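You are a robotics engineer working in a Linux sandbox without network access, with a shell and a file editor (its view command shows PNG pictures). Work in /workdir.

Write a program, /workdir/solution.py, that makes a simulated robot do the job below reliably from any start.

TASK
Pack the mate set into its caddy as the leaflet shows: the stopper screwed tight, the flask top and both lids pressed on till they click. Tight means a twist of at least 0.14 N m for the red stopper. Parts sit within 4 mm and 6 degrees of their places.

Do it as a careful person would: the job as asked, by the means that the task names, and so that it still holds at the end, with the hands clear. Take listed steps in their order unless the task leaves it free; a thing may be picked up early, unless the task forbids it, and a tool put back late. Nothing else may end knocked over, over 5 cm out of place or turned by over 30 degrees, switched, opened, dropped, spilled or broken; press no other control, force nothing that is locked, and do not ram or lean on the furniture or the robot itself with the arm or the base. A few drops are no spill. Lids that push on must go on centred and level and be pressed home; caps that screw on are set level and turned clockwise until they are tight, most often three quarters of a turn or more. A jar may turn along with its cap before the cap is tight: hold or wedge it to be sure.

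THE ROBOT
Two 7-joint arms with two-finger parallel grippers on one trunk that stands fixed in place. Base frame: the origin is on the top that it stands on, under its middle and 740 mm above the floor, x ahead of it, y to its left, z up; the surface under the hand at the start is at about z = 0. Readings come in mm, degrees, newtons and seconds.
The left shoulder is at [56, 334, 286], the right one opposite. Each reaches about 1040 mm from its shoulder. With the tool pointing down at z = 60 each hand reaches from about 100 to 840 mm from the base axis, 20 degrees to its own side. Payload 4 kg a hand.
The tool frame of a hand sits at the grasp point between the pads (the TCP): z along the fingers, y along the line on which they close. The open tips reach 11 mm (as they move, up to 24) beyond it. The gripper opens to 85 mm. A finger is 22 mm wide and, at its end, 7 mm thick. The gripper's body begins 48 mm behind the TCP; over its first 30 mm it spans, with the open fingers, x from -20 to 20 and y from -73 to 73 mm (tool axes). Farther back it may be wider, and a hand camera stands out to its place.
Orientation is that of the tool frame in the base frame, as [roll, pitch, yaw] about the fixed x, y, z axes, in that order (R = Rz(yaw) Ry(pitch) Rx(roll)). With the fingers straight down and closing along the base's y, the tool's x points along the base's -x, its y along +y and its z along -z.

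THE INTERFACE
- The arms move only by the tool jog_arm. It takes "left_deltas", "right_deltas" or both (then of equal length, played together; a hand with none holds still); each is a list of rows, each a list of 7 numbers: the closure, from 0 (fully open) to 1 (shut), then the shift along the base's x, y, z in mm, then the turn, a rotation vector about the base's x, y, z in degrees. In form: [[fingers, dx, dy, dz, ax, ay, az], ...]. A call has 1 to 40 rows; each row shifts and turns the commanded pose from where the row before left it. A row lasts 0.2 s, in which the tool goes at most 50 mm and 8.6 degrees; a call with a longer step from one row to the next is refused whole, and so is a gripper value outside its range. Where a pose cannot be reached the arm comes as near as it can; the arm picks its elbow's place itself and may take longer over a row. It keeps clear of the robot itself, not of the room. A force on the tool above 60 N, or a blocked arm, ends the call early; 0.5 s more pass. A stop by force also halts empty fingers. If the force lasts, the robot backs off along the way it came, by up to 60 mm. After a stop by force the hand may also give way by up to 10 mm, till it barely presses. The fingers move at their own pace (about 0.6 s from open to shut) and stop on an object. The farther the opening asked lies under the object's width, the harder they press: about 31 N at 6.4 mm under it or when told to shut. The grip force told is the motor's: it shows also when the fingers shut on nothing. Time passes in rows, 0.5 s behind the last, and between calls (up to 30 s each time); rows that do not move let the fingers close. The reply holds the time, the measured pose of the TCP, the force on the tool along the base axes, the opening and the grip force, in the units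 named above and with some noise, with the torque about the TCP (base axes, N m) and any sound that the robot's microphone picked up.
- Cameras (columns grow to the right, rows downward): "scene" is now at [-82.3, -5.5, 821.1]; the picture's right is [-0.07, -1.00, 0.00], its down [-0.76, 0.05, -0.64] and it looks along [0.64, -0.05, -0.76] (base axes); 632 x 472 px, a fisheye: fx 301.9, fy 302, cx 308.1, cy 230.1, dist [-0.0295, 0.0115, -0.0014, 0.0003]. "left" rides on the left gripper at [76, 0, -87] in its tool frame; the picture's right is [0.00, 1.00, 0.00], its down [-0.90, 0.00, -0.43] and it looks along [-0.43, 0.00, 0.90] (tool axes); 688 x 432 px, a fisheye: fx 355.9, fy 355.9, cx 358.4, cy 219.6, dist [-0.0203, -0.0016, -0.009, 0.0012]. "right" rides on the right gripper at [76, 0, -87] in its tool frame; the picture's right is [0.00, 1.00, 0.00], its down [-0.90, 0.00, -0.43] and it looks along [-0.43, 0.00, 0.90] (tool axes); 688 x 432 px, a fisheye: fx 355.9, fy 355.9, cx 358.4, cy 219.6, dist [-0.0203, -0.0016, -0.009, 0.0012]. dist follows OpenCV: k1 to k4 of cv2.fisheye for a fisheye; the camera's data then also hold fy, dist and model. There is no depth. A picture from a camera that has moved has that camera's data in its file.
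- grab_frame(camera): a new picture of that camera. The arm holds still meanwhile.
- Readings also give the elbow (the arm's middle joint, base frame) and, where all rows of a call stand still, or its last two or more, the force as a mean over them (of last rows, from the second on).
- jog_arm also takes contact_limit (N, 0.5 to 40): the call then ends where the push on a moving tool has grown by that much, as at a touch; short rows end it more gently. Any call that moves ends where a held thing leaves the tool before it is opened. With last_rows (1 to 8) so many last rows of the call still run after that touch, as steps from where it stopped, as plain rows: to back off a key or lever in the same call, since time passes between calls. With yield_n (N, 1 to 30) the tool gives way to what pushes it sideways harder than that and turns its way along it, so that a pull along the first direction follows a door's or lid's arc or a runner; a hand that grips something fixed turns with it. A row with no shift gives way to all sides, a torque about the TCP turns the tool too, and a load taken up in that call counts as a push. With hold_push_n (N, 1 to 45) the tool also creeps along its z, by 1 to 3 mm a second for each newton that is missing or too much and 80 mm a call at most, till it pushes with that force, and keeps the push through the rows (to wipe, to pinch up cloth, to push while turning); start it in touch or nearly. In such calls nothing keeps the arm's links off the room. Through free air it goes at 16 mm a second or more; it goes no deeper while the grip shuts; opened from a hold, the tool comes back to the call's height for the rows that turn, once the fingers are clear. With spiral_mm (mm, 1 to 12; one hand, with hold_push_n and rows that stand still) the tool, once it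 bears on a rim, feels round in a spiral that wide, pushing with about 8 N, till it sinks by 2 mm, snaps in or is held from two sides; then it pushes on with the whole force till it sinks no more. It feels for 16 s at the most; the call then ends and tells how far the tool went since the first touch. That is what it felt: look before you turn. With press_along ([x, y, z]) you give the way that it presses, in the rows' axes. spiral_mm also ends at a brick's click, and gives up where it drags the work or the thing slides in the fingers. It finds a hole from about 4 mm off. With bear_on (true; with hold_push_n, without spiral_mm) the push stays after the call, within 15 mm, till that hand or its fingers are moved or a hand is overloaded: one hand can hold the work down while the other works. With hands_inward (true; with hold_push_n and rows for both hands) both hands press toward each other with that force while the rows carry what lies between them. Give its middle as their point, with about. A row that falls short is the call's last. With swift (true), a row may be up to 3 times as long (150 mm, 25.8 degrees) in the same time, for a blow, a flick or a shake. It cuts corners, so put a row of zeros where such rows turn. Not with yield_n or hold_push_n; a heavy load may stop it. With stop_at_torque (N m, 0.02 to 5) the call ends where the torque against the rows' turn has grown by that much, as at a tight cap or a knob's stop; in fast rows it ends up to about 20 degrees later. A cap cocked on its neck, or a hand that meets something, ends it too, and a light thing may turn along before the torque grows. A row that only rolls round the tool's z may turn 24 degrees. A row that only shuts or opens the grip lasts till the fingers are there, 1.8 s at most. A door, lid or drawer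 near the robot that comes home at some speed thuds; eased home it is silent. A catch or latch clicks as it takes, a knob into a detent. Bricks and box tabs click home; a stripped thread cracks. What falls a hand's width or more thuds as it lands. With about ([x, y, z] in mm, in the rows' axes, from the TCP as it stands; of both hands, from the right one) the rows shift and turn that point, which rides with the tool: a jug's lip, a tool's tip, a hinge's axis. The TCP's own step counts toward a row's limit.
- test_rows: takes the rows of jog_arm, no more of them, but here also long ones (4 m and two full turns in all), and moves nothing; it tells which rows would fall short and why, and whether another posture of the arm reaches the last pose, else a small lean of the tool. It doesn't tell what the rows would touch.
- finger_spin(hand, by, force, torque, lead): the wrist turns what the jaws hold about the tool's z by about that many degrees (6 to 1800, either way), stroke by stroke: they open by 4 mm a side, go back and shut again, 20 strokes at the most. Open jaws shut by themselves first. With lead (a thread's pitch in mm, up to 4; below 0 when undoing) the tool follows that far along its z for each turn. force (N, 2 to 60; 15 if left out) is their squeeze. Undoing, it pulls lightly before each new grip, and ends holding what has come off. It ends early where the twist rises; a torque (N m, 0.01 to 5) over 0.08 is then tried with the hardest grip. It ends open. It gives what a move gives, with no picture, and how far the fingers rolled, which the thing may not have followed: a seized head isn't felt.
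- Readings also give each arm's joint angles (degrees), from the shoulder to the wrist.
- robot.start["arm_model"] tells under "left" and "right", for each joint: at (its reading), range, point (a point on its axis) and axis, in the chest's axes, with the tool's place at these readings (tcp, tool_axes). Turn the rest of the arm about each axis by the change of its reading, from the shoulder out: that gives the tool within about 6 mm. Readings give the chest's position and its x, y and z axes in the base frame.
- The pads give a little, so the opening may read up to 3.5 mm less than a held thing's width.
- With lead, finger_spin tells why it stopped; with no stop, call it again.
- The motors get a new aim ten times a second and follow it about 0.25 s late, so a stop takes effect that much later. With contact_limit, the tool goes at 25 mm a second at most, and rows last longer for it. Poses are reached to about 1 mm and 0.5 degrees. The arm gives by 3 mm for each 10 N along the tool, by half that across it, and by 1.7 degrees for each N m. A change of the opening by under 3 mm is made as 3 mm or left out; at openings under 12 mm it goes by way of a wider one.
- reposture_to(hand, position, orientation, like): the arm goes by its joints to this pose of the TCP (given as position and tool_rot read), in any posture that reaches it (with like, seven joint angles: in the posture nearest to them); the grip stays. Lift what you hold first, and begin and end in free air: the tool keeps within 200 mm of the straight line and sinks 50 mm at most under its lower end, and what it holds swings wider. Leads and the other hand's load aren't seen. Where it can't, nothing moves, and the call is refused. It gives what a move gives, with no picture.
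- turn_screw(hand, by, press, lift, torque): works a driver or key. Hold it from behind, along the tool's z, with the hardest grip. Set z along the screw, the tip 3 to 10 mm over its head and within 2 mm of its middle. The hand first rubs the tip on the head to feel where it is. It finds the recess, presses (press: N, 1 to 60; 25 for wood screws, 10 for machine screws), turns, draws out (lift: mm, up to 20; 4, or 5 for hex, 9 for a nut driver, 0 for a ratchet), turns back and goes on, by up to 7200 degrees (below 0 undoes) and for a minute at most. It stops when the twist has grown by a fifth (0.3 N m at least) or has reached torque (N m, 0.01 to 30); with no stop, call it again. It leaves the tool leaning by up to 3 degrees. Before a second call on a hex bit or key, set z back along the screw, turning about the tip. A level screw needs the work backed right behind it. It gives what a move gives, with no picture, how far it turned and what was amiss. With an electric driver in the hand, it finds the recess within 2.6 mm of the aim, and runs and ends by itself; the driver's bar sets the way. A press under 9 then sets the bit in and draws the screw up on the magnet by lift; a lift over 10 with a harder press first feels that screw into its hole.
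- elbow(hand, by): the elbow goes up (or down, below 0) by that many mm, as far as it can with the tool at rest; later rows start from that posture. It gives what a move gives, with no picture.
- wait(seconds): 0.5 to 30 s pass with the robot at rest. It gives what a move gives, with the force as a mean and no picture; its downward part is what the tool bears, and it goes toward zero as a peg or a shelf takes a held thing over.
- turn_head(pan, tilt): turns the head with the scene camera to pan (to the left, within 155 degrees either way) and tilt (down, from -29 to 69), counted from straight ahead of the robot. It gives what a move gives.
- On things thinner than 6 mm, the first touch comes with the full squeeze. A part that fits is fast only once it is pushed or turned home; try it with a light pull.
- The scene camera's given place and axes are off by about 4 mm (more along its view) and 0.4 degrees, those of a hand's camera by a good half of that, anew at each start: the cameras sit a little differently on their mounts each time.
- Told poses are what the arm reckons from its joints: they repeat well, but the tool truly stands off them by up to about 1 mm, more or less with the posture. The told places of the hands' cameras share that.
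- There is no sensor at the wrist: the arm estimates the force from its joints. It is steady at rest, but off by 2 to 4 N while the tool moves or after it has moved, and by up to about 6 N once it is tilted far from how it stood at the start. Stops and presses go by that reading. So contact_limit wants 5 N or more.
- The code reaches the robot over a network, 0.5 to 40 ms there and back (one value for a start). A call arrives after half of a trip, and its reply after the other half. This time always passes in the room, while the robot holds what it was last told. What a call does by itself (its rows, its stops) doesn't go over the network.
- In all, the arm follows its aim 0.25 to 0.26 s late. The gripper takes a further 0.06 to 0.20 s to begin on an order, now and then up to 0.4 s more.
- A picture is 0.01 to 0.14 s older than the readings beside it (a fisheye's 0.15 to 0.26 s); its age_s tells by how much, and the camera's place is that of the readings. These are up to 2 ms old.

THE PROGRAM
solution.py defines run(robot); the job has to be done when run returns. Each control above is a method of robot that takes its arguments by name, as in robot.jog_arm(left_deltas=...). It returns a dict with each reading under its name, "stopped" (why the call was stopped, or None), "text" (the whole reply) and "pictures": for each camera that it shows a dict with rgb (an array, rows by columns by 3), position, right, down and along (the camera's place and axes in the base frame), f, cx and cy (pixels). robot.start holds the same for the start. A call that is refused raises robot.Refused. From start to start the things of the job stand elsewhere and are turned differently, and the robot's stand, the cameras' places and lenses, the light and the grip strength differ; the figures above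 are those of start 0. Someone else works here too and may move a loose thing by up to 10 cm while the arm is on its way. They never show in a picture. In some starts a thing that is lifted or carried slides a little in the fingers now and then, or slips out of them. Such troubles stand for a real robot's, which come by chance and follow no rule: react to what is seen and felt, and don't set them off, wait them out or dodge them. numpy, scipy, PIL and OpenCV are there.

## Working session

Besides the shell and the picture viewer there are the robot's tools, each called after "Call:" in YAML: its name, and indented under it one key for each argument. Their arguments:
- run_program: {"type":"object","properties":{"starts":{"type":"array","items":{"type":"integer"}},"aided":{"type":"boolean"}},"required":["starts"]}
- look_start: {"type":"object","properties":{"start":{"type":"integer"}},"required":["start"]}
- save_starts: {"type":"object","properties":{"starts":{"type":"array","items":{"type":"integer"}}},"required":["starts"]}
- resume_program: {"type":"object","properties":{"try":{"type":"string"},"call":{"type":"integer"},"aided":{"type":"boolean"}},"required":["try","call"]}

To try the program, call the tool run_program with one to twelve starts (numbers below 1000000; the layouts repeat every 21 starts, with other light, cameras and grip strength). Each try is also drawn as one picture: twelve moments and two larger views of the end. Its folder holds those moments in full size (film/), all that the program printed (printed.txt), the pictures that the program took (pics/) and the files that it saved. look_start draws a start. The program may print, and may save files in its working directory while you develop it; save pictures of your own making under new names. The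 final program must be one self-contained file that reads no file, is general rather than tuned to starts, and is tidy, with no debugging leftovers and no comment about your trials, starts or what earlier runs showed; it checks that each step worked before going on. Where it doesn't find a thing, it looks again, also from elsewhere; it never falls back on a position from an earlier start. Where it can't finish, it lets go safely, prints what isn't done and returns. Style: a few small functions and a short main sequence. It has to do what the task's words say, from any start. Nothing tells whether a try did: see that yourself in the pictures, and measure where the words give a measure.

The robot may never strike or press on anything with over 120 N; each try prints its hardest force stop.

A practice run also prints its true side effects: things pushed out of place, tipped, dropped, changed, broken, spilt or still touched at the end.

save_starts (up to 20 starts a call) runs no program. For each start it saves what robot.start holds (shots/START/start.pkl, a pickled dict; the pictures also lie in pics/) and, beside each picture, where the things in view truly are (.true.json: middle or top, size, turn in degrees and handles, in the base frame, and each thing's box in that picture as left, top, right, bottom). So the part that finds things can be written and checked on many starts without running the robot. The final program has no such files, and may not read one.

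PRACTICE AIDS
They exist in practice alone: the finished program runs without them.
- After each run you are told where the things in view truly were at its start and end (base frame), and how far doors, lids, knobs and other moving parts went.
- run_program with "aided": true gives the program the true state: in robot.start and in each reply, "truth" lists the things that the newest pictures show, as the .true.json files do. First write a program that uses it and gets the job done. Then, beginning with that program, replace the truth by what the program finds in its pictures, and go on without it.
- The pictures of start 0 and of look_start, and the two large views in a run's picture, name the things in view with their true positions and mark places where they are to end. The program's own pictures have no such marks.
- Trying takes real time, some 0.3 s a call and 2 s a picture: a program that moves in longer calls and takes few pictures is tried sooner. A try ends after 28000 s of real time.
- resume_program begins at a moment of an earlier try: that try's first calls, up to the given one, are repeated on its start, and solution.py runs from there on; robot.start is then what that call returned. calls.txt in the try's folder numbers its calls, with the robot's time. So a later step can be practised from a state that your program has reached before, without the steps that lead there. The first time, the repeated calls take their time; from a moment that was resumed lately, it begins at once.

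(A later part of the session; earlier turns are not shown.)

```bash
cd /workdir; cat src/h_cell.py src/i_plan.py
```

```text
# ---------------------------------------------------------------- knowing where things are

PRESENT, LIKELY = 0.45, 0.42
SEARCH_ORDER = ("stopper", "green lid", "flask", "green tin", "gourd", "white lid", "white tin", "flask top", "brush", "straw")
Seat = namedtuple("Seat", "host place entry")
FIT_INTO = {"stopper": ("flask", 161, 4), "flask top": ("flask", 141, 42),
            "green lid": ("green tin", 91, 9), "white lid": ("white tin", 76, 9)}


class Cell:
    """The robot, and all that it knows about its table."""

    def __init__(self, robot):
        self.robot, self.reply, self.snapped, self.last = robot, robot.start, False, None
        self.arms = [Arm(self, "left"), Arm(self, "right")]
        self.caddy, self.leaflet, self.parts = Caddy(), Leaflet(), {part.name: part for part in make_parts()}
        self.clutter, self.table, self.bare, self.tried = [Solid(pose(), (2000, 2000, 270))], None, None, Counter()

    def things(self, *without):
        without += tuple(arm.load for arm in self.arms)
        return [thing for thing in (self.leaflet, self.caddy, *self.parts.values())
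                if thing.place is not None and not thing.lost and thing not in without]

    def solids(self, *without):
        return self.clutter + [solid for thing in self.things(*without) for solid in thing.solids()]

    def robot_balls(self):
        return np.vstack([np.linspace((0, 0, 40, 52), (-35, 0, 640, 40), 14)] + [arm.balls() for arm in self.arms])

    def region(self, around=None, reach=0.0):
        """The cells of the floor plan that lie on the table, within the arms' reach or near a thing."""
        reached = np.min([norm(FLOOR_PLAN - arm.shoulder) for arm in self.arms], 0) < 1100
        near = True if around is None else norm((FLOOR_PLAN - around.middle)[..., :2]) < reach
        return (self.table.distance(FLOOR_PLAN) < 0) & reached & near

    def settle(self, thing, place):
        """Takes a new place for a thing; what is packed goes along with the caddy."""
        for part in self.parts.values():
            if thing is self.caddy and part.packed:
                part.place = place @ np.linalg.inv(thing.place) @ part.place
        thing.place, thing.lost = place, False


def seat_of(cell, part):
    """What takes a part, the pose in which it comes to rest there, and how far above that it goes in."""
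    if part.name in Caddy.POCKETS:
        return Seat(cell.caddy, cell.caddy.place @ pose((*Caddy.POCKETS[part.name][:2], 12)), 34)
    host, height, entry = FIT_INTO[part.name]
    return Seat(cell.parts[host], cell.parts[host].place @ pose(UP * height), entry)


def measure_caddy(cell, views, host=None, hiding=()):
    """Measures the caddy, which is about where it was, and a part in it if that shows."""
    caddy = cell.caddy
    place, share, _ = fit(caddy, caddy.place, views, (3, 3, 1.5, 0.1, 0.1, 1.5), cell.solids(caddy) + list(hiding))
    if share < PRESENT:
        caddy.lost = True
        raise Setback("the caddy isn't where it was")
    cell.settle(caddy, place)
    if isinstance(host, Part):
        place, share, _ = fit(host, host.place, views, (1, 1, 0.7, 0.7, 0.7, 0), cell.solids(host) + list(hiding))
        host.place = place if share > PRESENT else host.place


def sits(cell, part, views):
    """Whether the views show a part in its seat; if so, it counts as packed."""
    seat, part.packed = seat_of(cell, part), False
    if norm((part.place - seat.place)[:2, 3]) > 25:
        return False
    measure_caddy(cell, views)
    seat = seat_of(cell, part)
    place, share, _ = fit(part, seat.place, views, (1.5, 1.5, 2, 3, 3, 0), cell.solids(part))
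    for view in views:
        view.mask([])
    offset = np.linalg.inv(seat.place) @ place
    if min(share, evidence(part, place[None], views)[0] + 0.1) > PRESENT and angle(offset[:3, 2], UP) < 6:
        part.place, part.packed = place, norm(offset[:2, 3]) < 4 and offset[2, 3] < 4
    return part.packed


def sweep(cell, region, depth, views):
    """Adds views from above till each cell of a region has been in sight about so many times."""
    spots = FLOOR_PLAN[::6, ::6][region[::6, ::6]] + UP * 30
    kernel = np.exp(-(norm(spots[:, None] - spots) / 220) ** 2)
    kernel /= kernel.sum(1).max()
    hope = np.ones(len(spots))

    def need():
        sights = np.zeros(len(spots))
        for view in views:
            view.mask([thing for thing in [cell.leaflet] if thing.place is not None])
            sights += view.look_up(0, view.project(spots))[1] * np.minimum(1, 500 / norm(view.local(spots))) ** 2
        return np.minimum(shortfall(sights, depth), 1) * hope

    def gain(cameras):
        x, y, z = np.moveaxis(apply(np.linalg.inv(cameras), spots), -1, 0)
        covered = ((np.abs(x) < 1.1 * z) & (np.abs(y + 0.22 * z) < 0.38 * z) & (z < 600)) @ wanted
        return -3 * covered / (covered.max() + 1e-6)

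    for arm in sorted((arm for arm in cell.arms if not arm.load), key=lambda arm: norm(spots.mean(0) - arm.at[:3, 3])):
        own = norm(spots - arm.shoulder) < (np.inf if arm.other.load else norm(spots - arm.other.shoulder) + 60)
        for _ in range(8):
            wanted = need()
            worth = own * (kernel @ wanted)
            if worth.max() < 0.22:
                break
            best = np.argmax(np.where(worth > 0.22, worth - norm(spots - arm.at[:3, 3]) / 1200, -9))
            hope *= 1 - 0.5 * kernel[best] / kernel[best].max()
            arm.other.park()
            with suppress(Setback):
                views.append(arm.look_at(spots[best], 310, gain))
    return views


def find_clutter(cell, views):
    """Boxes round the heap of cloth and round the block in which the straw and the brush stand."""
    boxes = []
    for view in views:
        view.mask(cell.things())
    for height, top, fringe in ((10, 45, 8), (65, 115, 28)):
        count, labels = cv2.connectedComponents(np.uint8(paint_plan("blue", cell.region(), height, views) > 0.45))
        for blob in (FLOOR_PLAN[labels == label] for label in range(1, count)):
            if len(blob) > 150:
                middle, size, heading = cv2.minAreaRect(np.float32(blob[:, :2]))
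                boxes.append(Solid(pose((*middle, 0)) @ turn(2, heading), (*(np.array(size) / 2 - fringe), top)))
    straw, brush = (cell.parts[name].place[:3, 3] * (1, 1, 0) for name in ("straw", "brush"))
    if norm(straw - brush) < 80:
        boxes.append(Solid(pose((straw + brush) / 2) @ turn(2, np.degrees(np.arctan2(*(straw - brush)[1::-1]))), (52, 14, 38)))
    return boxes


def survey(cell):
    """Finds the table, and on it the leaflet, the caddy and every part."""
    for arm in cell.arms:
        arm.slide(shifted(arm.at, UP * shortfall(arm.at[2, 3], 325)), 30)
    for arm in cell.arms:
        arm.park()
    cell.robot.turn_head(pan=0, tilt=58)
    cell.robot.wait(seconds=0.5)
    picture = cell.robot.grab_frame(camera="scene")["pictures"]["scene"]
    place = pose(picture["position"], np.c_[picture["right"], picture["down"], picture["along"]])
    views = [View(picture, place, cell.robot_balls())]
    cell.table = find_table(views[0])
    sweep(cell, cell.region(), 1.3, views)
    cell.leaflet.place = search(cell.leaflet, views, cell.region(), [])[0][0]
    sweep(cell, cell.region() & (cell.leaflet.solids()[1].distance(FLOOR_PLAN) > 0), 2.0, views)
    for thing in (cell.leaflet, cell.caddy, *(cell.parts[name] for name in SEARCH_ORDER)):
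        thing.place = search(thing, views, cell.region(), cell.things(thing))[0][0]
    cell.clutter = find_clutter(cell, views)
    cell.bare = cv2.distanceTransform(np.uint8(paint_plan("table", cell.region(), 0, views) > 0.4), cv2.DIST_L2, 3) * PITCH


def identify(cell, thing, views, mount_give=0.0):
    """Measures a thing in close views, at its last place or near it; gives the camera's correction."""
    guesses = [*search(thing, views, cell.region(thing, 140), cell.things(thing))[0][:3], thing.place]
    give = (5, 5, 0.7, 0.1, 0.1, 3)
    if isinstance(thing, Part):
        flip = pose(UP * thing.height) @ turn(1, 180)
        guesses += [guess @ flip for guess in guesses[::len(guesses) - 1] if 60 < angle(guess[:3, 2], UP) < 120]
        give = (5, 5, 5, 10, 10, 10)
    fits = [fit(thing, guess, views, give, cell.solids(thing), mount_give=mount_give) for guess in guesses]
    places, shares, corrections = map(np.array, zip(*fits))
    likeness = evidence(thing, places, views) * thing.likelihood(places)
    best = np.argmax(shares * likeness)
    if shares[best] < PRESENT or likeness[best] < LIKELY:
        thing.lost = True
        raise Setback(f"the {thing.name} isn't where it was")
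    cell.settle(thing, places[best])
    return corrections[best]


def find_again(cell, thing, reach):
    """Looks for a thing that isn't where it was thought to be."""
    thing.lost, region = True, cell.region(thing, reach)
    for arm in cell.arms:
        if not arm.load:
            arm.fingers(OPEN)
    places, scores = search(thing, sweep(cell, region, 2.0, []), region, cell.things(thing))
    cell.settle(thing, places[0])


def look_round(arm, thing, count):
    """Close views of a thing, from different sides and with the hand turned different ways."""
    distance, views = 150 if thing is arm.cell.caddy else 70 + thing.height / 2, []

    def from_elsewhere(cameras):
        apart = [angle(cameras[:, :3, 3] - thing.middle, view.place[:3, 3] - thing.middle) for view in views]
        turned = [angle(cameras[:, :3, 0], view.place[:3, 0]) for view in views]
        return shortfall(np.min(apart, 0), 40) / 6 + (count > 2) * shortfall(np.min(turned, 0), 80) / 20 if views else 0

    arm.other.park()
    arm.fingers(OPEN)
    for _ in range(count):
        views.append(arm.look_at(thing.middle, distance, from_elsewhere, thing))
    return views


def inspect(arm, part):
    """Measures a part from two sides, and gives the views."""
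    for _ in range(2):
        target, views = part.middle, look_round(arm, part, 2)
        if sits(arm.cell, part, views):
            break
        identify(arm.cell, part, views)
        if norm(part.middle - target) < 45:
            break
    return views


def calibrate(arm):
    """Learns how the hand's camera truly sits, from views of the caddy."""
    views = look_round(arm, arm.cell.caddy, 3)
    arm.mount = arm.mount @ identify(arm.cell, arm.cell.caddy, views, mount_give=(2, 2, 2, 0.3, 0.3, 0.3))


# ---------------------------------------------------------------- choosing grasps

SPINS, DETOURS = turn(2, np.arange(0, 360, 15)), (3.5, 5)
Grasp = namedtuple("Grasp", "cost tool width kind")


def spare_seats(cell, part):
    """Places on the bare table, near the caddy, in which a part may be set down: standing, or else lying."""
    spots = FLOOR_PLAN[cell.bare > 25 + part.height / 3]
    spots = spots[clearance(spots[:, None] + UP * 30, 0, cell.solids(part) + POLE, -100) > 55]
    ease = np.minimum(*(np.abs(norm(spots - arm.shoulder) - 580) for arm in cell.arms)) + norm(spots - cell.caddy.middle) / 2
    standing, lying = [], []
    while len(standing) < 4 and np.isfinite(ease).any():
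        spot = spots[ease.argmin()]
        ease[norm(spots - spot) < 130] = np.inf
        standing.append(pose(spot))
        for arm in cell.arms:
            place = upright(spot + UP * part.radius, (arm.shoulder - spot) * (1, 1, 0))
            lying.append(place @ pose(-UP * part.height / 2))
    return [Seat(None, place, 0) for place in standing[:4 * (not part.thin)]], [Seat(None, place, 0) for place in lying]


def foot_in_sight(part, tool, width):
    """The share of a held part's foot ring that the hand's camera sees."""
    camera, hand, ring = tool @ CAMERA, hand_balls(width), circle(part.profile[0, 0], 5)[0]
    local = apply(np.linalg.inv(camera), ring)
    seen = part.shows(ring, camera[:3, 3]) & (np.abs(local[:, 1]) < 0.62 * local[:, 2])
    return np.mean(seen & unblocked(local, np.c_[apply(np.linalg.inv(CAMERA), hand[:, :3]), hand[:, 3]]))


def grasps(part, leans=(0, 12, 25, 37, 50, 62, 75, 88)):
    """Ways to hold a part, in its own frame, the best first."""
    found = []
    for low, high in part.bands:
        width = 2 * part.radius_at((low + high) / 2 + 1)
        tip, hand = tip_reach(width), hand_balls(width + 2)
        heights = np.linspace(low + 5, high - 3, 3 + int((high - low) / 18))
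        height, depth, lean, roll = grid(heights, (4, 10, 17), leans, (0, 180))
        tools = pose(np.outer(height, UP)) @ approach(0, lean, roll, tip - depth)
        line = apply(np.linalg.inv(tools), np.outer(np.linspace(low, high, 90), UP))
        on_pads = (np.abs(line[..., 0]) < 10.5) & (np.abs(line[..., 2] - tip + 19) < 18.5)
        contact = on_pads.mean(1) * (high - low)
        deepest = np.where(on_pads, tip - line[..., 2], 0).max(1)
        gaps = part.gap(apply(tools, hand[:, :3])) - hand[:, 3]
        lever = np.abs(height - part.height / 2) * np.sin(np.radians(max(angle(part.place[:3, 2], UP), 10)))
        cost = (lean / 35 + 14 / (contact + 1) + shortfall(deepest, 12) / 5 + shortfall(gaps[:, hand[:, 2] < -45].min(1), 8) / 4
                + lever * part.radius / 500)
        usable = (contact > 6) & (gaps.min(1) > 0.4) & ((lean > 0) | (roll == 0))
        found += [Grasp(cost[k] + 4 * shortfall(foot_in_sight(part, tools[k], width), 0.3), tools[k], width,
                        (part.name, lean[k], roll[k])) for k in np.flatnonzero(usable)]
    return sorted(found, key=lambda grasp: grasp.cost)


def room_cost(room):
    return np.where(room > 1, shortfall(room, 12) / 3, np.inf)


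def backed(tools, distance):
    return tools @ pose(-UP * distance)


def pick_paths(arm, part, grasp, solids):
    """Paths (before, at and over the part) for each way round it, and their costs."""
    tools = part.place @ SPINS @ grasp.tool
    table = np.clip(part.lowest(part.place), 0, BOARD) - 2 * part.thin
    opened = arm.hand_room(backed(tools[:, None], np.array([[0], [25], [50], [75]])), hand_balls(grasp.width + 18), solids, table)
    shut = arm.hand_room(shifted(tools[:, None], UP * [[0], [25], [50]]), hand_balls(grasp.width), solids, table)
    paths = np.stack([backed(tools, 75), tools, shifted(tools, UP * 50)], 1)
    return paths, room_cost(np.minimum(opened.min(1), shut.min(1)))


def put_paths(arm, part, grip, width, seat, solids):
    """Paths (over the seat, at it and away from it) for each way round it, and their costs."""
    tools = seat.place @ SPINS @ np.linalg.inv(grip)
    heights = seat.entry + np.arange(50, 250, 20)
    load = part.balls(np.eye(4))
    clear = clearance(apply(shifted(seat.place, np.outer(heights, UP)), load[:, :3]), load[:, 3], solids) > 45
    over = heights[clear.argmax()]
    shut = arm.hand_room(shifted(tools[:, None], np.outer(np.linspace(0, over, 6), UP)), hand_balls(width), solids)
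    opened = arm.hand_room(backed(tools[:, None], np.array([[0], [25], [50], [75]])), hand_balls(width + 12), solids)
    paths = np.stack([shifted(tools, UP * over), tools, backed(tools, 75)], 1)
    return paths, room_cost(np.minimum(opened.min(1), shut.min(1)))


def least_cost(arm, paths, costs, solids):
    usable = np.isfinite(costs)
    return (costs[usable] + arm.postures(paths[usable], solids)[1]).min() if usable.any() else np.inf


def best_move(cell, part, seats, arms, ready, least):
    """The arm, grasp and seat by which a part is moved most easily, and the cost; None unless it is under least."""
    best, solids = None, cell.solids(part) + POLE
    for grasp, arm in product(grasps(part), arms):
        around = solids + arm.other.solids(np.r_[REST, 0])
        cost = grasp.cost + 1.2 * cell.tried[arm, grasp.kind] + 0.8 * cell.tried[arm, part] + (ready is arm.other)
        cost += least_cost(arm, *pick_paths(arm, part, grasp, around), around) if cost + 1.2 < least else np.inf
        for seat in seats if cost + 0.6 < least else ():
            paths, costs = put_paths(arm, part, np.linalg.inv(grasp.tool), grasp.width, seat, around)
            total = cost + least_cost(arm, paths, costs, around)
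            best, least = ((arm, grasp, seat), total) if total < least else (best, least)
    return best, least


def plan_move(cell, part, arms, ready=None):
    """The best move to a part's seat or, where that is awkward, to a spare place from which it will be easier."""
    best, least = best_move(cell, part, [seat_of(cell, part)], arms, ready, 20)
    for seats, detour in zip(spare_seats(cell, part), DETOURS) if least > 7.5 else ():
        other, cost = best_move(cell, part, seats, arms, ready, least - detour)
        best, least = (other, cost + detour) if other else (best, least)
    return best
```

```bash
cd /workdir; cat src/j_steps.py; cat devwrap.py
```

```text
# ---------------------------------------------------------------- the steps

TRIES = 8
ORDER = ("flask", "stopper", "flask top", "white tin", "green tin", "green lid", "white lid", "gourd", "straw", "brush")


def measure_grip(arm, view, grasped):
    """Finds the load between the fingers, as it was grasped unless it has clearly slid; gives the share met."""
    part = arm.load
    starts = [grasped] + [pose(-slid * view.tool[2, :3]) @ arm.grip for slid in range(0, min(45, int(part.height * 0.6)), 6)]
    starts += [turn(1, tilt) @ arm.grip for tilt in (-16, -8, 8, 16)]
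    gives = [(1.5, 0.4, 1, 0.4, 2, 0)] + [(3, 0.5, 5, 0.5, 6, 0)] * (len(starts) - 1)
    fits = [fit(part, view.tool @ start, [view], give, arm.cell.solids(), view.tool) for start, give in zip(starts, gives)]
    best = np.argmax([share + 0.05 * (number == 0) for number, (_, share, _) in enumerate(fits)])
    arm.grip = np.linalg.inv(view.tool) @ fits[best][0]
    return fits[best][1]


def reach_for(arm, part, grasp, views, keep_off=()):
    """Shuts the fingers on a part, after a last look at it."""
    cell = arm.cell
    arm.fingers(min(OPEN, grasp.width + 18))
    paths, costs = pick_paths(arm, part, grasp, arm.obstacles(part) + list(keep_off))
    tool = np.linalg.inv(part.place) @ paths[arm.go(paths, costs, keep_off), 1]
    views = [*views, arm.look()]
    if part.packed:
        measure_caddy(cell, views)
    give = (1, 1, 0.7, 0.7, 0.7, 0) if part.packed else (3, 3, 3, 5, 5, 5)
    place, share, _ = fit(part, part.place, views, give, cell.solids(part))
    if share < PRESENT:
        raise Setback(f"the {part.name} isn't where it was")
    cell.settle(part, place)
    arm.slide(backed(place @ tool, 50))
    arm.slide(place @ tool, 8, contact_limit=12)
    if norm((arm.at - place @ tool)[:3, 3]) > 5:
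        raise Setback(f"the hand met something on its way to the {part.name}")
    arm.fingers(0)
    if abs(arm.read("width") - grasp.width) > 4:
        raise Setback(f"the fingers didn't close on the {part.name}")


def pick(arm, part, grasp, views):
    arm.cell.tried.update([(arm, grasp.kind), (arm, part)])
    reach_for(arm, part, grasp, views)
    grip = np.linalg.inv(arm.at) @ part.place
    touch = np.linalg.inv(grasp.tool)[:3, 3] @ grip[:3, 2]
    squared = upright(grip[:3, 3] - touch * grip[:3, 2], grip[:3, 2] * (1, 0, 1)) @ pose(UP * touch)
    squared[1, 3] = 0
    arm.load, arm.grip, arm.gripped, arm.misses, part.packed = part, squared, arm.read("width"), 0, False
    arm.slide(shifted(arm.at, UP * 50), 12)
    measure_grip(arm, arm.look(), arm.grip)


def over(arm, seat, gap):
    """The tool's pose, turned as little as may be, with which the load hangs so far over a seat."""
    tools = shifted(seat.place, UP * (seat.entry + gap)) @ turn(2, np.arange(0, 360, 0.5)) @ np.linalg.inv(arm.grip)
    return tools[np.argmax((tools[:, :3, :3] * arm.at[:3, :3]).sum((1, 2)))]


def line_up(arm):
    """Brings the load just over its seat, looking at both on the way down."""
    cell, part, views, grasped = arm.cell, arm.load, [], arm.grip
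    for gap in (35, 8):
        arm.slide(over(arm, seat_of(cell, part), gap), 15)
        views.append(arm.look())
        if measure_grip(arm, views[-1], grasped) < PRESENT:
            raise Setback(f"the {part.name} has shifted in the fingers")
        measure_caddy(cell, views, seat_of(cell, part).host, part.solids(views[-1].tool @ arm.grip))
    arm.slide(over(arm, seat_of(cell, part), 3), 15)


def lower(arm, seat):
    """Lets the load down into its seat, feeling round for the way in if it lands on the rim; True if it is in."""
    def short():
        return (arm.at @ arm.grip)[2, 3] - seat.place[2, 3]

    allowed = min(seat.entry - 1, 5 + 5 * (seat.host is arm.cell.caddy))
    arm.feel(-UP * (short() + 8))
    if short() > allowed:
        measure_grip(arm, arm.look(), arm.grip)
    if short() > allowed:
        arm.jog([np.zeros(6)] * 3, hold_push_n=10, spiral_mm=5, press_along=[0, 0, -1])
        arm.feel(-UP * (short() + 4))
    return short() <= allowed


def let_go(arm):
    part, arm.load = arm.load, None
    if part:
        part.place = arm.at @ arm.grip
    arm.fingers(min(OPEN, arm.read("width") + 12))
    arm.slide(backed(arm.at, 75), 15)


def carry(arm, seat):
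    arm.other.park()
    arm.go(*put_paths(arm, arm.load, arm.grip, arm.gripped, seat, arm.obstacles()))


def set_down(arm, seat):
    """Sets the load down on the bare table."""
    carry(arm, seat)
    measure_grip(arm, arm.look(), arm.grip)
    arm.slide(over(arm, seat, 20), 15)
    arm.feel(-UP * 35, 6)
    let_go(arm)


def insert(arm):
    """Puts the load into its own seat, and sees that it sits there."""
    cell, part = arm.cell, arm.load
    arm.misses += 1
    carry(arm, seat_of(cell, part))
    line_up(arm)
    if not lower(arm, seat_of(cell, part)):
        raise Setback(f"the {part.name} doesn't go in")
    let_go(arm)
    if not sits(cell, part, [arm.look()]):
        raise Setback(f"the {part.name} doesn't seem to sit right")


def move(cell, part):
    """Takes a part a step nearer to its seat, with the arm that suits best."""
    choice, seen = plan_move(cell, part, cell.arms), {}
    arm = choice[0] if choice else min(cell.arms, key=lambda arm: norm(arm.shoulder - part.middle))
    while arm not in seen:
        seen[arm] = inspect(arm, part)
        if part.packed:
            return
        choice = plan_move(cell, part, [arm] if len(seen) > 1 else cell.arms, arm)
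        if not choice:
            raise Setback(f"no grasp brings the {part.name} to its place")
        arm, grasp, seat = choice
    pick(arm, part, grasp, seen[arm])
    insert(arm) if seat.host else set_down(arm, seat)


def top_paths(arm, part, width, depth, leans, solids):
    """Paths down on to a part's top, for finger tips that go so deep, and their costs."""
    heading, lean, roll = grid(range(0, 360, 30), leans, range(0, 360, 30))
    wanted = (lean > 0) | (heading == 0)
    tools = pose(apply(part.place, [UP * part.height])[0]) @ approach(heading, lean, roll, tip_reach(width) - depth)[wanted]
    paths = np.stack([shifted(tools, UP * 60), tools], 1)
    return paths, room_cost(arm.hand_room(paths, hand_balls(width), solids).min(1)) + lean[wanted] / 10


def press(cell, part):
    """Presses a cap home with the shut fingers, till it clicks."""
    def paths_for(arm):
        return top_paths(arm, part, 0, 0, (0, 10, 20), cell.solids(part, seat_of(cell, part).host) + POLE)

    arm = min(cell.arms, key=lambda arm: least_cost(arm, *paths_for(arm), cell.solids() + POLE) - 2 * (arm is cell.last))
    arm.other.park()
    arm.fingers(0)
    paths, costs = paths_for(arm)
    arm.slide(shifted(paths[arm.go(paths, costs), 1], UP * 8))
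    free = arm.read("wrist_force")[2]
    arm.feel(-UP * 16)
    for _ in range(9):
        push = arm.read("wrist_force")[2] - free
        if cell.snapped or push > 48:
            break
        arm.jog([(0, 0, -min(4, (53 - push) * 0.3), 0, 0, 0)] + [np.zeros(6)] * 3)
    arm.slide(shifted(arm.at, UP * 75))
    if not cell.snapped:
        part.packed = False
        raise Setback(f"the {part.name} didn't click")


def plan_screwing(cell):
    """Which arm turns the stopper, the room that it takes, and the grasp by which the other holds the flask."""
    flask, stopper = cell.parts["flask"], cell.parts["stopper"]
    best, least = None, np.inf
    for turner in cell.arms:
        solids = cell.solids(flask, stopper) + POLE
        paths, costs = top_paths(turner, stopper, 44, 13, (0,), solids)
        joints, effort = turner.postures(paths, solids)
        way = np.argmin(costs + effort + np.abs(joints[:, 1, 6]) / 200)
        if not np.isfinite(effort[way]):
            continue
        busy = turner.solids(joints[way, 1]) + [rod(*apply(paths[way, 1], [(0, 0, -45), (0, 0, -180)]), 100)]
        for grasp in grasps(flask, (55, 65, 75, 88)):
            holding = pick_paths(turner.other, flask, grasp, solids + busy)
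            cost = effort[way] + least_cost(turner.other, *holding, solids + busy) + cell.tried[turner.other, grasp.kind]
            best, least = ((turner, busy, grasp), cost) if cost < least else (best, least)
    return best


def screw(cell):
    """Holds the flask with one hand and screws the stopper tight with the other."""
    flask, stopper = cell.parts["flask"], cell.parts["stopper"]
    choice = plan_screwing(cell)
    if not choice:
        raise Setback("the flask can't be held while the stopper is turned")
    turner, busy, grasp = choice
    cell.tried[turner.other, grasp.kind] += 1
    turner.park()
    reach_for(turner.other, flask, grasp, [], busy)
    turner.fingers(60)
    paths, costs = top_paths(turner, stopper, 35, 13, (0,), turner.obstacles(stopper))
    tool = paths[turner.go(paths, costs), 1]
    before = stopper.middle
    stopper.place, share, _ = fit(stopper, stopper.place, [turner.look()], (3, 3, 0.7, 1, 1, 0), cell.solids(stopper))
    if share < PRESENT:
        stopper.packed = False
        raise Setback("the stopper isn't on the flask")
    turner.slide(shifted(tool, stopper.middle - before), 10, contact_limit=12)
    turner.fingers(0)
    tight = False
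    for _ in range(4):
        reply = turner.do("finger_spin", hand=turner.side, by=1300, force=25, torque=0.3, lead=4)
        if tight := "torque asked" in str(reply["stopped"]):
            break
    turner.closure = 1 - float(turner.read("width")) / OPEN
    let_go(turner)
    turner.park()
    let_go(turner.other)
    stopper.place = flask.place @ pose(UP * 152)
    if not tight:
        raise Setback("the stopper didn't get tight")


def set_aside(arm):
    """Sets the load down in the handiest spare place."""
    part, solids = arm.load, arm.obstacles()
    seats = [(seat, detour) for group, detour in zip(spare_seats(arm.cell, part), DETOURS) for seat in group]
    costs = [detour + least_cost(arm, *put_paths(arm, part, arm.grip, arm.gripped, seat, solids), solids) for seat, detour in seats]
    set_down(arm, seats[np.argmin(costs)][0])


def recover(cell):
    """Draws the hands back after a setback, and looks for what is lost."""
    for arm in cell.arms:
        if arm.load:
            arm.slide(shifted(arm.at, UP * min(50, shortfall(arm.load.lowest(arm.at @ arm.grip), 230))), 12)
        elif arm.room(arm.joints) < TRAVEL_MARGIN:
            let_go(arm)
    for thing in (cell.caddy, *cell.parts.values()):
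        if thing.lost:
            find_again(cell, thing, 300)


def pack(cell, part):
    """Brings a part to its seat and makes it fast there."""
    for arm in cell.arms:
        if arm.load:
            insert(arm) if arm.misses < 3 else set_aside(arm)
    for _ in range(4):
        if not part.packed:
            move(cell, part)
    if not part.packed:
        raise Setback(f"the {part.name} gets no nearer to its place")
    if part.name == "stopper":
        screw(cell)
    elif part.name in FIT_INTO:
        press(cell, part)
    cell.snapped = False


def persist(cell, step, *arguments):
    """Does a step, afresh after each setback; False if it never works."""
    for _ in range(TRIES):
        try:
            step(*arguments)
            return True
        except (Setback, cell.robot.Refused) as setback:
            print("Setback:", setback)
            with suppress(Setback, cell.robot.Refused):
                recover(cell)
    return False


def run(robot):
    cell, order = Cell(robot), list(ORDER)
    ready = persist(cell, survey, cell) and all(persist(cell, calibrate, arm) for arm in cell.arms)
    while ready and order and persist(cell, pack, cell, cell.parts[order[0]]):
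        order.pop(0)
    for arm in cell.arms:
        with suppress(Setback):
            arm.park()
    print("Not done: " + ", ".join(order) if order else "The mate set is packed.")


# ======== development wrapper (not part of the program)
import pickle, sys, time, traceback
np.set_printoptions(precision=1, suppress=True, linewidth=220)
_N={'flask':'blue flask','stopper':'red stopper','flask top':'flask top','green tin':'green yerba tin','white tin':'white sugar tin','green lid':'green tin lid','white lid':'white tin lid','gourd':'small gourd','straw':'metal straw','brush':'straw brush','caddy':'mate caddy','leaflet':'mate set leaflet'}
_S=dict(truth={},clock=0,calls=[],f=None,n=0,pics=0,cell=None,cpu=0.0)
def _log(*a):
    if _S['f']: print(f"{_S['n']:4d} {_S['clock']:6.1f}",*a,file=_S['f'],flush=True)
def _stack():
    f=sys._getframe(2); o=[]
    while f:
        if f.f_code.co_name not in('do','jog','call','persist','run','_run','wrapped','<module>','<genexpr>','<listcomp>','<lambda>'): o.append(f.f_code.co_name)
        if f.f_code.co_name=='_run': break
        f=f.f_back
    return '>'.join(o[::-1][-4:])
class _Spy:
    def __init__(s,robot): s.robot,s.start,s.Refused=robot,robot.start,robot.Refused
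    def __getattr__(s,name):
        def call(**kw):
            _S['n']+=1
            if _S['clock']>1900: raise RuntimeError('too long')
            try: r=getattr(s.robot,name)(**kw)
            except s.Refused as e:
                _S['calls'].append((name,kw,str(e))); _log(name,_stack(),'REFUSED',str(e)[:300]); raise
            keep={k:v for k,v in r.items() if k!='pictures'}
            keep['pictures']={k:dict(p,rgb=_S['pics']+i) for i,(k,p) in enumerate((r.get('pictures') or {}).items())}; _S['pics']+=len(keep['pictures'])
            _S['calls'].append((name,kw,keep)); _S['clock']=r.get('clock',_S['clock'])
            if r.get('pictures'): _S['truth'].update({t['name']:t for t in r.get('truth') or []})
            side=kw.get('hand') or ('left' if 'left_deltas' in kw else 'right' if 'right_deltas' in kw else None)
            t=f"{side[0]} p{np.array(r[side+'_position'])} F{np.array(r[side+'_wrist_force'])} w{r[side+'_width']}" if side else kw.get('camera','')
            if name=='reposture_to': t+=f" q{np.round(r[side+'_joint angles']).astype(int)}"
            _log(name[:6],_stack(),t,*(['STOP',str(r['stopped'])[:260]] if r.get('stopped') else []),*(['HEARD',r['heard']] if r.get('heard') else []))
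            if name=='finger_spin' or 'spiral_mm' in kw: _log('TEXT',r['text'][:200],'...',r['text'][-500:].replace('\n',' '))
            return r
        return call
def _vs(thing,place):
    t=_S['truth'].get(_N[thing.name]); m=apply(place,[UP*thing.height/2])[0]; s=f"{m} T{angle(place[:3,2],UP):.0f}"
    return s+(f" err{m-t['centre']} t{t['tilt']}" if t else '')
_O={}
def _wrap(name,tell):
    inner=_O[name]=globals()[name]
    def wrapped(*a,**k):
        t0=time.process_time(); r=inner(*a,**k); s=tell(r,*a,**k)
        if s: _log(f'  {name}',s,f'({time.process_time()-t0:.1f}s)')
        return r
    globals()[name]=wrapped
def _caller(): return sys._getframe(3).f_code.co_name
_wrap('fit',lambda r,th,p,v,*a,**k: None if _caller() in('identify','measure_grip') else f"{th.name} v{len(v)} share {r[1]:.2f} {_vs(th,r[0])}"+(f" mount {r[2][:3,3]} {Rotation.from_matrix(r[2][:3,:3]).as_rotvec(degrees=True).round(2).tolist()}" if k.get('mount_give') else ''))
_wrap('search',lambda r,th,v,*a: f"{th.name} v{len(v)} {np.round(r[1],2).tolist()} {_vs(th,r[0][0])}")
_wrap('identify',lambda r,c,th,v,**k: f"{th.name} {_vs(th,th.place)} share {_O['fit'](th,th.place,v,(1,1,1,1,1,1),c.solids(th),**k)[1]:.2f} like {evidence(th,th.place[None],v)[0]:.2f}"+(f" mount {r[:3,3]} {Rotation.from_matrix(r[:3,:3]).as_rotvec(degrees=True).round(2).tolist()}" if k else ''))
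_wrap('sits',lambda r,c,th,v: f"{th.name} {r} like {evidence(th,th.place[None],v)[0]:.2f} off {(np.linalg.inv(seat_of(c,th).place)@th.place)[:3,3]}" if hasattr(v[0],'free') else None)
def _world(r,c):
    if 'logname' not in _S: pickle.dump(dict(bare=c.bare,table=c.table.place,clutter=[(s.place,s.half) for s in c.clutter],places={t.name:t.place for t in c.things()}),open('world.pkl','wb'))
    return ' '.join(f"clutter {s.place[:2,3]} {s.half}" for s in c.clutter)+f" table {c.table.place[:2,3]}"
_wrap('survey',_world)
_wrap('measure_grip',lambda r,arm,v,g: f"{arm.load.name} share {r:.2f} grip {arm.grip[:3,3]} was {g[:3,3]} tilted {angle(arm.grip[:3,2],g[:3,2]):.1f} {_vs(arm.load,v.tool@arm.grip)}")
_wrap('plan_move',lambda r,c,p,*a: f"{p.name} "+(f"{r[0].side} {r[1].kind[1:]} h{r[1].tool[2,3]:.0f} cost {r[1].cost:.1f} {'SPARE '+str(r[2].place[:3,3]) if r[2].host is None else ''}" if r else 'NONE'))
_wrap('plan_screwing',lambda r,c: f"turner {r[0].side} {r[2].kind[1:]} h{r[2].tool[2,3]:.0f}" if r else 'NONE')
def _setback(self,*a): Exception.__init__(self,*a); _log('SETBACK',*a)
Setback.__init__=_setback
_run0=run
TRIES=4
def _run(robot):
    _S['f']=open(_S.get('logname','log.txt'),'w'); t0=time.time()
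    import threading, os
    def bark():
        _log('WATCHDOG'); print('WATCHDOG',flush=True); pickle.dump((start,_S['calls']),open('calls.pkl','wb')); os._exit(3)
    dog=threading.Timer(6000,bark); dog.daemon=True; dog.start(); cv2.setNumThreads(1)
    try:
        import ctypes
            for n in ('openblas_set_num_threads','openblas_set_num_threads64_','scipy_openblas_set_num_threads64_'):
                with suppress(AttributeError): getattr(ctypes.CDLL(l),n)(1)
    except Exception: pass
    start={k:v for k,v in robot.start.items() if k!='pictures'}
    try: _run0(_Spy(robot))
    except Exception: _log(traceback.format_exc()); print(traceback.format_exc()[-700:])
    finally:
        if 'logname' not in _S: pickle.dump((start,_S['calls']),open('calls.pkl','wb'))
        print(f"clock {_S['clock']:.0f} real {time.time()-t0:.0f} cpu {time.process_time():.0f} calls {_S['n']} pics {_S['pics']} MB {__import__('resource').getrusage(0).ru_maxrss//1024}"); dog.cancel()
run=_run
```

```bash
cd /workdir; cat sim.py; echo -----; cat ds.py; echo -----; cat bench.py; echo ----; cat t_surv.py; echo ----; cat ed.py; cat lg.sh ev.sh keep.sh par.sh; ls keep runs data; df -h /workdir | tail -1
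```

```text
# kinematic dry run of the whole program on saved worlds, with perfect sight: finds crashes and planning dead ends
import sys,os
exec(open('/workdir/lib.py').read())
class Refused(Exception): pass
class Sim:
    Refused=Refused
    def __init__(s,n):
        s.start=pickle.load(open(f'/workdir/shots/{n}/start.pkl','rb')); s.r={k:v for k,v in s.start.items() if k not in('pictures','truth')}; s.r['stopped']=None; s.r['text']=''
        s.L={k:Linkage(s.start,k) for k in('left','right')}; s.hold={}; s.short=0
    def tool(s,h): return pose(s.r[h+'_position'],Rotation.from_euler('xyz',s.r[h+'_tool_rot'],degrees=True).as_matrix())
    def set(s,h,t,q): s.r.update({h+'_position':t[:3,3].tolist(),h+'_tool_rot':Rotation.from_matrix(t[:3,:3]).as_euler('xyz',degrees=True).tolist(),h+'_joint angles':list(q)})
    def out(s,dt,**k): s.r['clock']+=dt; return dict(s.r,**k)
    def reposture_to(s,hand,position,orientation,like):
        d=np.abs(np.array(like)-s.r[hand+'_joint angles']).max(); s.set(hand,pose(position,Rotation.from_euler('xyz',orientation,degrees=True).as_matrix()),like); return s.out(1+d/18)
    def jog_arm(s,left_deltas=None,right_deltas=None,**k):
        h='left' if left_deltas else 'right'; rows=np.array(left_deltas or right_deltas); t=s.tool(h); q=np.array(s.r[h+'_joint angles'])
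        assert len(rows)<=40 and norm(rows[:,1:4]).max()<=50 and norm(rows[:,4:]).max()<=8.6
        t=pose(t[:3,3]+rows[:,1:4].sum(0),Rotation.from_rotvec(rows[:,4:].sum(0),degrees=True).as_matrix()@t[:3,:3])
        if sys._getframe(1).f_code.co_name=='call' and 'contact_limit' in k and k['contact_limit']!=12: t=shifted(t,UP*(15 if k['contact_limit']==6 else 8))
        q2=s.L[h].solve(t,q[2],np.sign(q[5]))
        if s.L[h].slack(q2)<0 or np.abs(q2-q).max()>100: _log('OUT OF REACH',q,q2); s.short+=1; q2=q
        s.set(h,t,q2); s.r[h+'_width']=max(85*(1-rows[-1,0]),s.hold.get(h,0) if rows[-1,0]==1 else 0)
        if rows[-1,0]<1: s.hold.pop(h,0)
        return s.out(.5+.2*len(rows),heard='snap' if 'press' in _stack2() else None)
    def wait(s,seconds): return s.out(1)
    def turn_head(s,**k): return s.out(1)
    def finger_spin(s,hand,**k): s.r[hand+'_width']=44; return s.out(90,stopped='torque asked')
    def grab_frame(s,camera):
        p=dict(s.start['pictures'][camera])
        if camera!='scene': c=s.tool(camera)@CAMERA; p.update(position=c[:3,3],right=c[:3,0],down=c[:3,1],along=c[:3,2])
        else: p.update(position=np.array([-90.4,0,810.8]),right=np.array([0,-1.,0]),down=np.array([-.847,0,-.5316]),along=np.array([.5316,0,-.847]))
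        return dict(pictures={camera:p},stopped=None)
def _stack2():
    f=sys._getframe(); o=[]
    while f: o.append(f.f_code.co_name); f=f.f_back
    return o
W={}
def search(th,v,region,known): return W['places'][th.name][None],np.array([.7])
def fit(th,place,v,give,solids=(),frame=None,mount_give=0.0): return place,.9,np.eye(4)
def evidence(th,places,v): return np.full(len(places),.7)
def identify(c,th,v,mount_give=0):
    for x in v: x.mask([])
    return np.eye(4)
def find_table(v): return Solid(W['table'],TABLE)
def find_clutter(c,v): return [Solid(p,h) for p,h in W['clutter']]
def paint_plan(*a): return (W['bare']>0)*1.0
View.maps=np.zeros((16,472,688),np.uint8)
_rf=reach_for
def reach_for(arm,part,grasp,*a):
    f=arm.fingers
    def g(w):
        if w==0: sim.hold[arm.side]=grasp.width
        return f(w)
    arm.fingers=g
    try: return _rf(arm,part,grasp,*a)
    finally: del arm.fingers
exec(open('devwrap.py').read())
if __name__=='__main__':
    os.makedirs('runs/sim',exist_ok=True)
    for n in map(int,sys.argv[1:]):
        W.update(pickle.load(open(f'data/world_{n}.pkl','rb'))); sim=Sim(n); os.makedirs(f'runs/sim{n}',exist_ok=True)
        _S.update(logname=f'runs/sim{n}/log.txt',n=0,pics=0,calls=[],clock=0); print('==',n); run(sim); print('short',sim.short,flush=True) if sim.short else 0
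-----
# recorded runs as data: Run(name).views(a,b) for calls a..b
exec(open('/workdir/lib.py').read())
import re,os,copy
class _R:
    Refused=Exception
class Run:
    def __init__(s,name):
        s.name=name; s.start,s.C=pickle.load(open(f'/workdir/runs/{name}/calls.pkl','rb')); s.log=open(f'/workdir/runs/{name}/log.txt').read().split('\n')
        s.files=[f for f in sorted(glob.glob(f'/workdir/keep/{name}/*.png'),key=lambda f:int(os.path.basename(f).split('_')[0])) if '/000_' not in f]
        s.ctx={}; s.mounts=[]
        for l in s.log:
            m=re.match(r' *(\d+) +[\d.]+ grab_f (\S*) (\w+)',l)
            if m: s.ctx[int(m[1])]=m[2]; side=m[3]
            m=re.match(r' *(\d+) .*identify caddy.*mount \[([^]]*)\] (\[[^]]*\])',l)
            if m: s.mounts.append((int(m[1]),side,pose(np.array(m[2].split(),float),Rotation.from_rotvec(eval(m[3]),degrees=True).as_matrix())))
        s.pics=list(s.ctx); s.surveyed=next((int(l.split()[0]) for l in s.log if re.match(r' *\d+ +[\d.]+ +survey ',l)),None)
    def events(s,pat): return [(int(l.split()[0]),l) for l in s.log if re.search(pat,l)]
    def reply(s,i): return next(r for n,k,r in s.C[:i][::-1] if isinstance(r,dict) and 'clock' in r)
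    def truth(s,i):
        T={t['name']:t for t in s.start.get('truth',[])}
        for n,k,r in s.C[:i]:
            if n=='grab_frame': T.update({t['name']:t for t in r.get('truth',[])})
        return {k:T[v] for k,v in NAMES.items() if v in T}
    def cell(s,i=None,world=True):
        r=_R(); r.start=s.start; c=Cell(r)
        if i: c.reply=s.reply(i)
        if world:
            W=pickle.load(open(f'/workdir/runs/{s.name}/world.pkl','rb')); c.table=Solid(W['table'],TABLE); c.bare=W['bare']; c.clutter=[Solid(p,h) for p,h in W['clutter']]
            T=s.truth(max(i or 0,s.surveyed))
            for t in (c.leaflet,c.caddy,*c.parts.values()):
                t.place=W['places'].get(t.name); u=T.get(t.name)
                if u and not isinstance(t,Part): t.place=pose(np.array(u['centre'])*(1,1,0))@turn(2,u['yaw'])
                elif u and (u['tilt']<4 or t.place is None or norm(t.middle-u['centre'])>20): t.place=pose(np.array(u['centre'])-UP*t.height/2)
        return c
    def view(s,i,calibrated=False):
        n,k,r=s.C[i-1]; side=k['camera']; p=dict(r['pictures'][side]); p['rgb']=cv2.imread(s.files[p['rgb']])[...,::-1].copy()
        c=s.cell(i,False); axes=Rotation.from_matrix(np.c_[p['right'],p['down'],p['along']]).as_matrix()
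        if side=='scene': v=View(p,pose(p['position'],axes),c.robot_balls())
        else:
            tool=pose(c.reply[side+'_position'],axes@CAMERA[:3,:3].T); mount=CAMERA
            for j,sd,m in s.mounts:
                if sd==side and (j<i or calibrated): mount=mount@m
            v=View(p,tool@mount,c.robot_balls(),tool)
        v.call,v.side=i,side; return v
    def views(s,a,b,**k): return [s.view(i,**k) for i in s.pics if a<=i<=b]
def draw(v,items=(),scale=1,label=None):
    im=cv2.resize(v.rgb,None,fx=scale,fy=scale,interpolation=cv2.INTER_CUBIC if scale>1 else cv2.INTER_AREA)
    for th,place,col in items:
        pts=apply(place,th.outline(apply(np.linalg.inv(place),[v.place[:3,3]])[0])[0]); pts=pts[v.local(pts)[:,2]>0]
        for x,y in ((v.project(pts)+.5)*scale).astype(int):
            if 0<=x<im.shape[1] and 0<=y<im.shape[0]: im[y,x]=col
    cv2.putText(im,str(label or v.call),(4,14),0,.5,(255,255,0),1); return im
if __name__=='__main__':
    R=Run(sys.argv[1]); V=R.views(int(sys.argv[2]),int(sys.argv[3])); sc=float(sys.argv[4]) if len(sys.argv)>4 else .5
    save('a',tile([draw(v,scale=sc) for v in V],max(1,int(2.1/sc))))
-----
# survey data sets: 0..15 (old pattern) and recorded runs; yields cell (true places), views, truth
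exec(open('/workdir/ds.py').read().split('if __name__')[0])
from fake import Fake
RING=FLOOR_PLAN[(norm(FLOOR_PLAN-(330,0,0))<330)][::9]
def balance(c,V,B=None):
    B=B or {k:Balance() for k in('left','right','scene')}
    for v in V: v.gains=B[v.side].gains(v,RING if v.side=='scene' else FLOOR_PLAN[c.region()][::9])
    return B
def dataset(n):
    if n.isdigit():
        S=load(n); c=Cell(Fake(n,None)); V=[]
        for s in S:
            p=s['pic']; c.reply=s['reply']; v=View(p,pose(p['position'],np.c_[p['right'],p['down'],p['along']]),c.robot_balls()); v.side=s['cam']; V.append(v)
        W=pickle.load(open(f'data/world_{n}.pkl','rb')); c.table=Solid(W['table'],TABLE); c.bare=W['bare']; c.clutter=[Solid(p,h) for p,h in W['clutter']]
        for t in (c.leaflet,c.caddy,*c.parts.values()): t.place=W['places'][t.name]
        T=S[-1]['truth']; T={k:T[v] for k,v in NAMES.items()}; V.sort(key=lambda v:v.side!='scene')
    else:
        R=Run(n); c=R.cell(); V=R.views(0,R.surveyed); T=R.truth(R.surveyed)
    balance(c,V); return c,V,T
SETS=[str(n) for n in range(16)]+sorted(os.listdir('/workdir/keep'))
----
exec(open('bench.py').read())
part,nparts=int(sys.argv[1]),int(sys.argv[2]); only=sys.argv[3:]; M={}
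for n in (only or SETS)[part::nparts]:
    c,V,T=dataset(n); t0=time.process_time()
    for t in c.things(): t.place=None
    cloth=find_cloth(c.table.distance(FLOOR_PLAN)<0,V); o=[]
    for th in (c.leaflet,c.caddy,*(c.parts[k] for k in SEARCH_ORDER)):
        P,S=search(th,V,c.region(),c.things(th)+[cloth]); d=norm(apply(P,[UP*th.height/2])[:,0]-T[th.name]['centre']); ok=d<max(25,th.radius*.3)
        tr=S[ok].max(initial=0); fa=S[d>45].max(initial=0); th.place=P[ok.argmax()]; M.setdefault(th.name,[]).append((tr,fa))
        if tr<fa+.07 or not ok[0] or tr<.4: o.append(f"{th.name} {tr:.2f}/{fa:.2f}"+('' if ok[0] else f' WRONG {d[0]:.0f}'))
    if o: print(n[-7:],', '.join(o),flush=True)
print(' '.join(f"{k} {np.median(v,0)[0]:.2f}/{np.percentile(v,80,axis=0)[1]:.2f}" for k,v in M.items()))
----
def sub(f,a,b):
    f=f if '.' in f else __import__('glob').glob(f'/workdir/src/{f}_*.py')[0]
    s=open(f).read(); assert s.count(a)==1,(f,a,s.count(a)); open(f,'w').write(s.replace(a,b))
def redo(f,name,new):
    """replaces a whole function or method"""
    import re
    f=__import__('glob').glob(f'/workdir/src/{f}_*.py')[0]; L=open(f).read().split('\n')
    hit=[i for i,l in enumerate(L) if re.match(rf' *(def|class) {name}\b',l)]; assert len(hit)==1,(name,hit)
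    i=hit[0]; ind=len(L[i])-len(L[i].lstrip()); j=i+1
    while j<len(L) and (not L[j].strip() or len(L[j])-len(L[j].lstrip())>ind): j+=1
    while not L[j-1].strip(): j-=1
    if new.strip(): L[i:j]=new.strip('\n').split('\n')
    else: L[i:j+2-(ind>0)]=[]
    open(f,'w').write('\n'.join(L))
#!/bin/bash
# lg.sh RUN [from [to]] : compact log
awk -v a=${2:-0} -v b=${3:-99999} '$1>=a && $1<=b' runs/$1/log.txt | grep -v -E "^ *[0-9]+ +[0-9.]+ (wait|grab_f)" | sed -E 's/ +/ /g; s/\[ /[/g' | uniq -c | sed -E 's/^ +1 +//' | cut -c1-${W:-220}
#!/bin/bash
# ev.sh RUN [from [to]] : events only
./lg.sh "$@" | grep -v -E "^ *([0-9]+ +)?[0-9]+ [0-9.]+ (repost|jog_ar|turn_h)" | sed -E 's/np.int64//g; s/\([0-9.]+s\)//'
#!/bin/bash
# keeps the pictures of a batch out of runs/ (they vanish there at a restart)
for d in runs/$1_start*; do n=$(basename $d); mkdir -p keep/$n; cp -l $d/pics/*.png keep/$n/ 2>/dev/null; done
#!/bin/bash
# par.sh script "args1" "args2"
export OMP_NUM_THREADS=1 OPENBLAS_NUM_THREADS=1 OPENCV_FOR_THREADS_NUM=1
python3 $1 $2 > /tmp/a 2>&1 & python3 $1 $3 > /tmp/b 2>&1; wait; cat /tmp/a /tmp/b
data:
col.pkl
e15.pkl
e16.pkl
e16b.pkl
e8.pkl
geo4.pkl
survey_0.pkl
survey_1.pkl
survey_10.pkl
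survey_11.pkl
survey_12.pkl
survey_13.pkl
survey_14.pkl
survey_15.pkl
survey_2.pkl
survey_3.pkl
survey_4.pkl
survey_5.pkl
survey_6.pkl
survey_7.pkl
survey_8.pkl
survey_9.pkl
world_0.pkl
world_1.pkl
world_10.pkl
world_11.pkl
world_12.pkl
world_13.pkl
world_14.pkl
world_15.pkl
world_2.pkl
world_3.pkl
world_4.pkl
world_5.pkl
world_6.pkl
world_7.pkl
world_8.pkl
world_9.pkl

keep:
020_start0
020_start1
020_start13
020_start15
020_start2
020_start3
020_start4
020_start9

runs:
002_start0
003_start0
004_start0
005_start9
007_start4
008_start4
009_start4
010_start4
011_start4
012_start4
013_start4
014_start4
015_start4
016_start4
017_start1
017_start10
017_start2
017_start5
018_start0
018_start11
018_start12
018_start13
018_start14
018_start15
018_start3
018_start4
018_start6
018_start7
018_start8
018_start9
019_start13
019_start14
019_start4
020_start0
020_start1
020_start13
020_start15
020_start2
020_start3
020_start4
020_start9
021_start3
022_start3
023_start3
024_start3
sim
sim0
sim1
sim10
sim11
sim12
sim13
sim14
sim15
sim2
sim3
sim4
sim5
sim6
sim7
sim8
sim9
/dev/vda        252G  2.4G   79G   3% /
```

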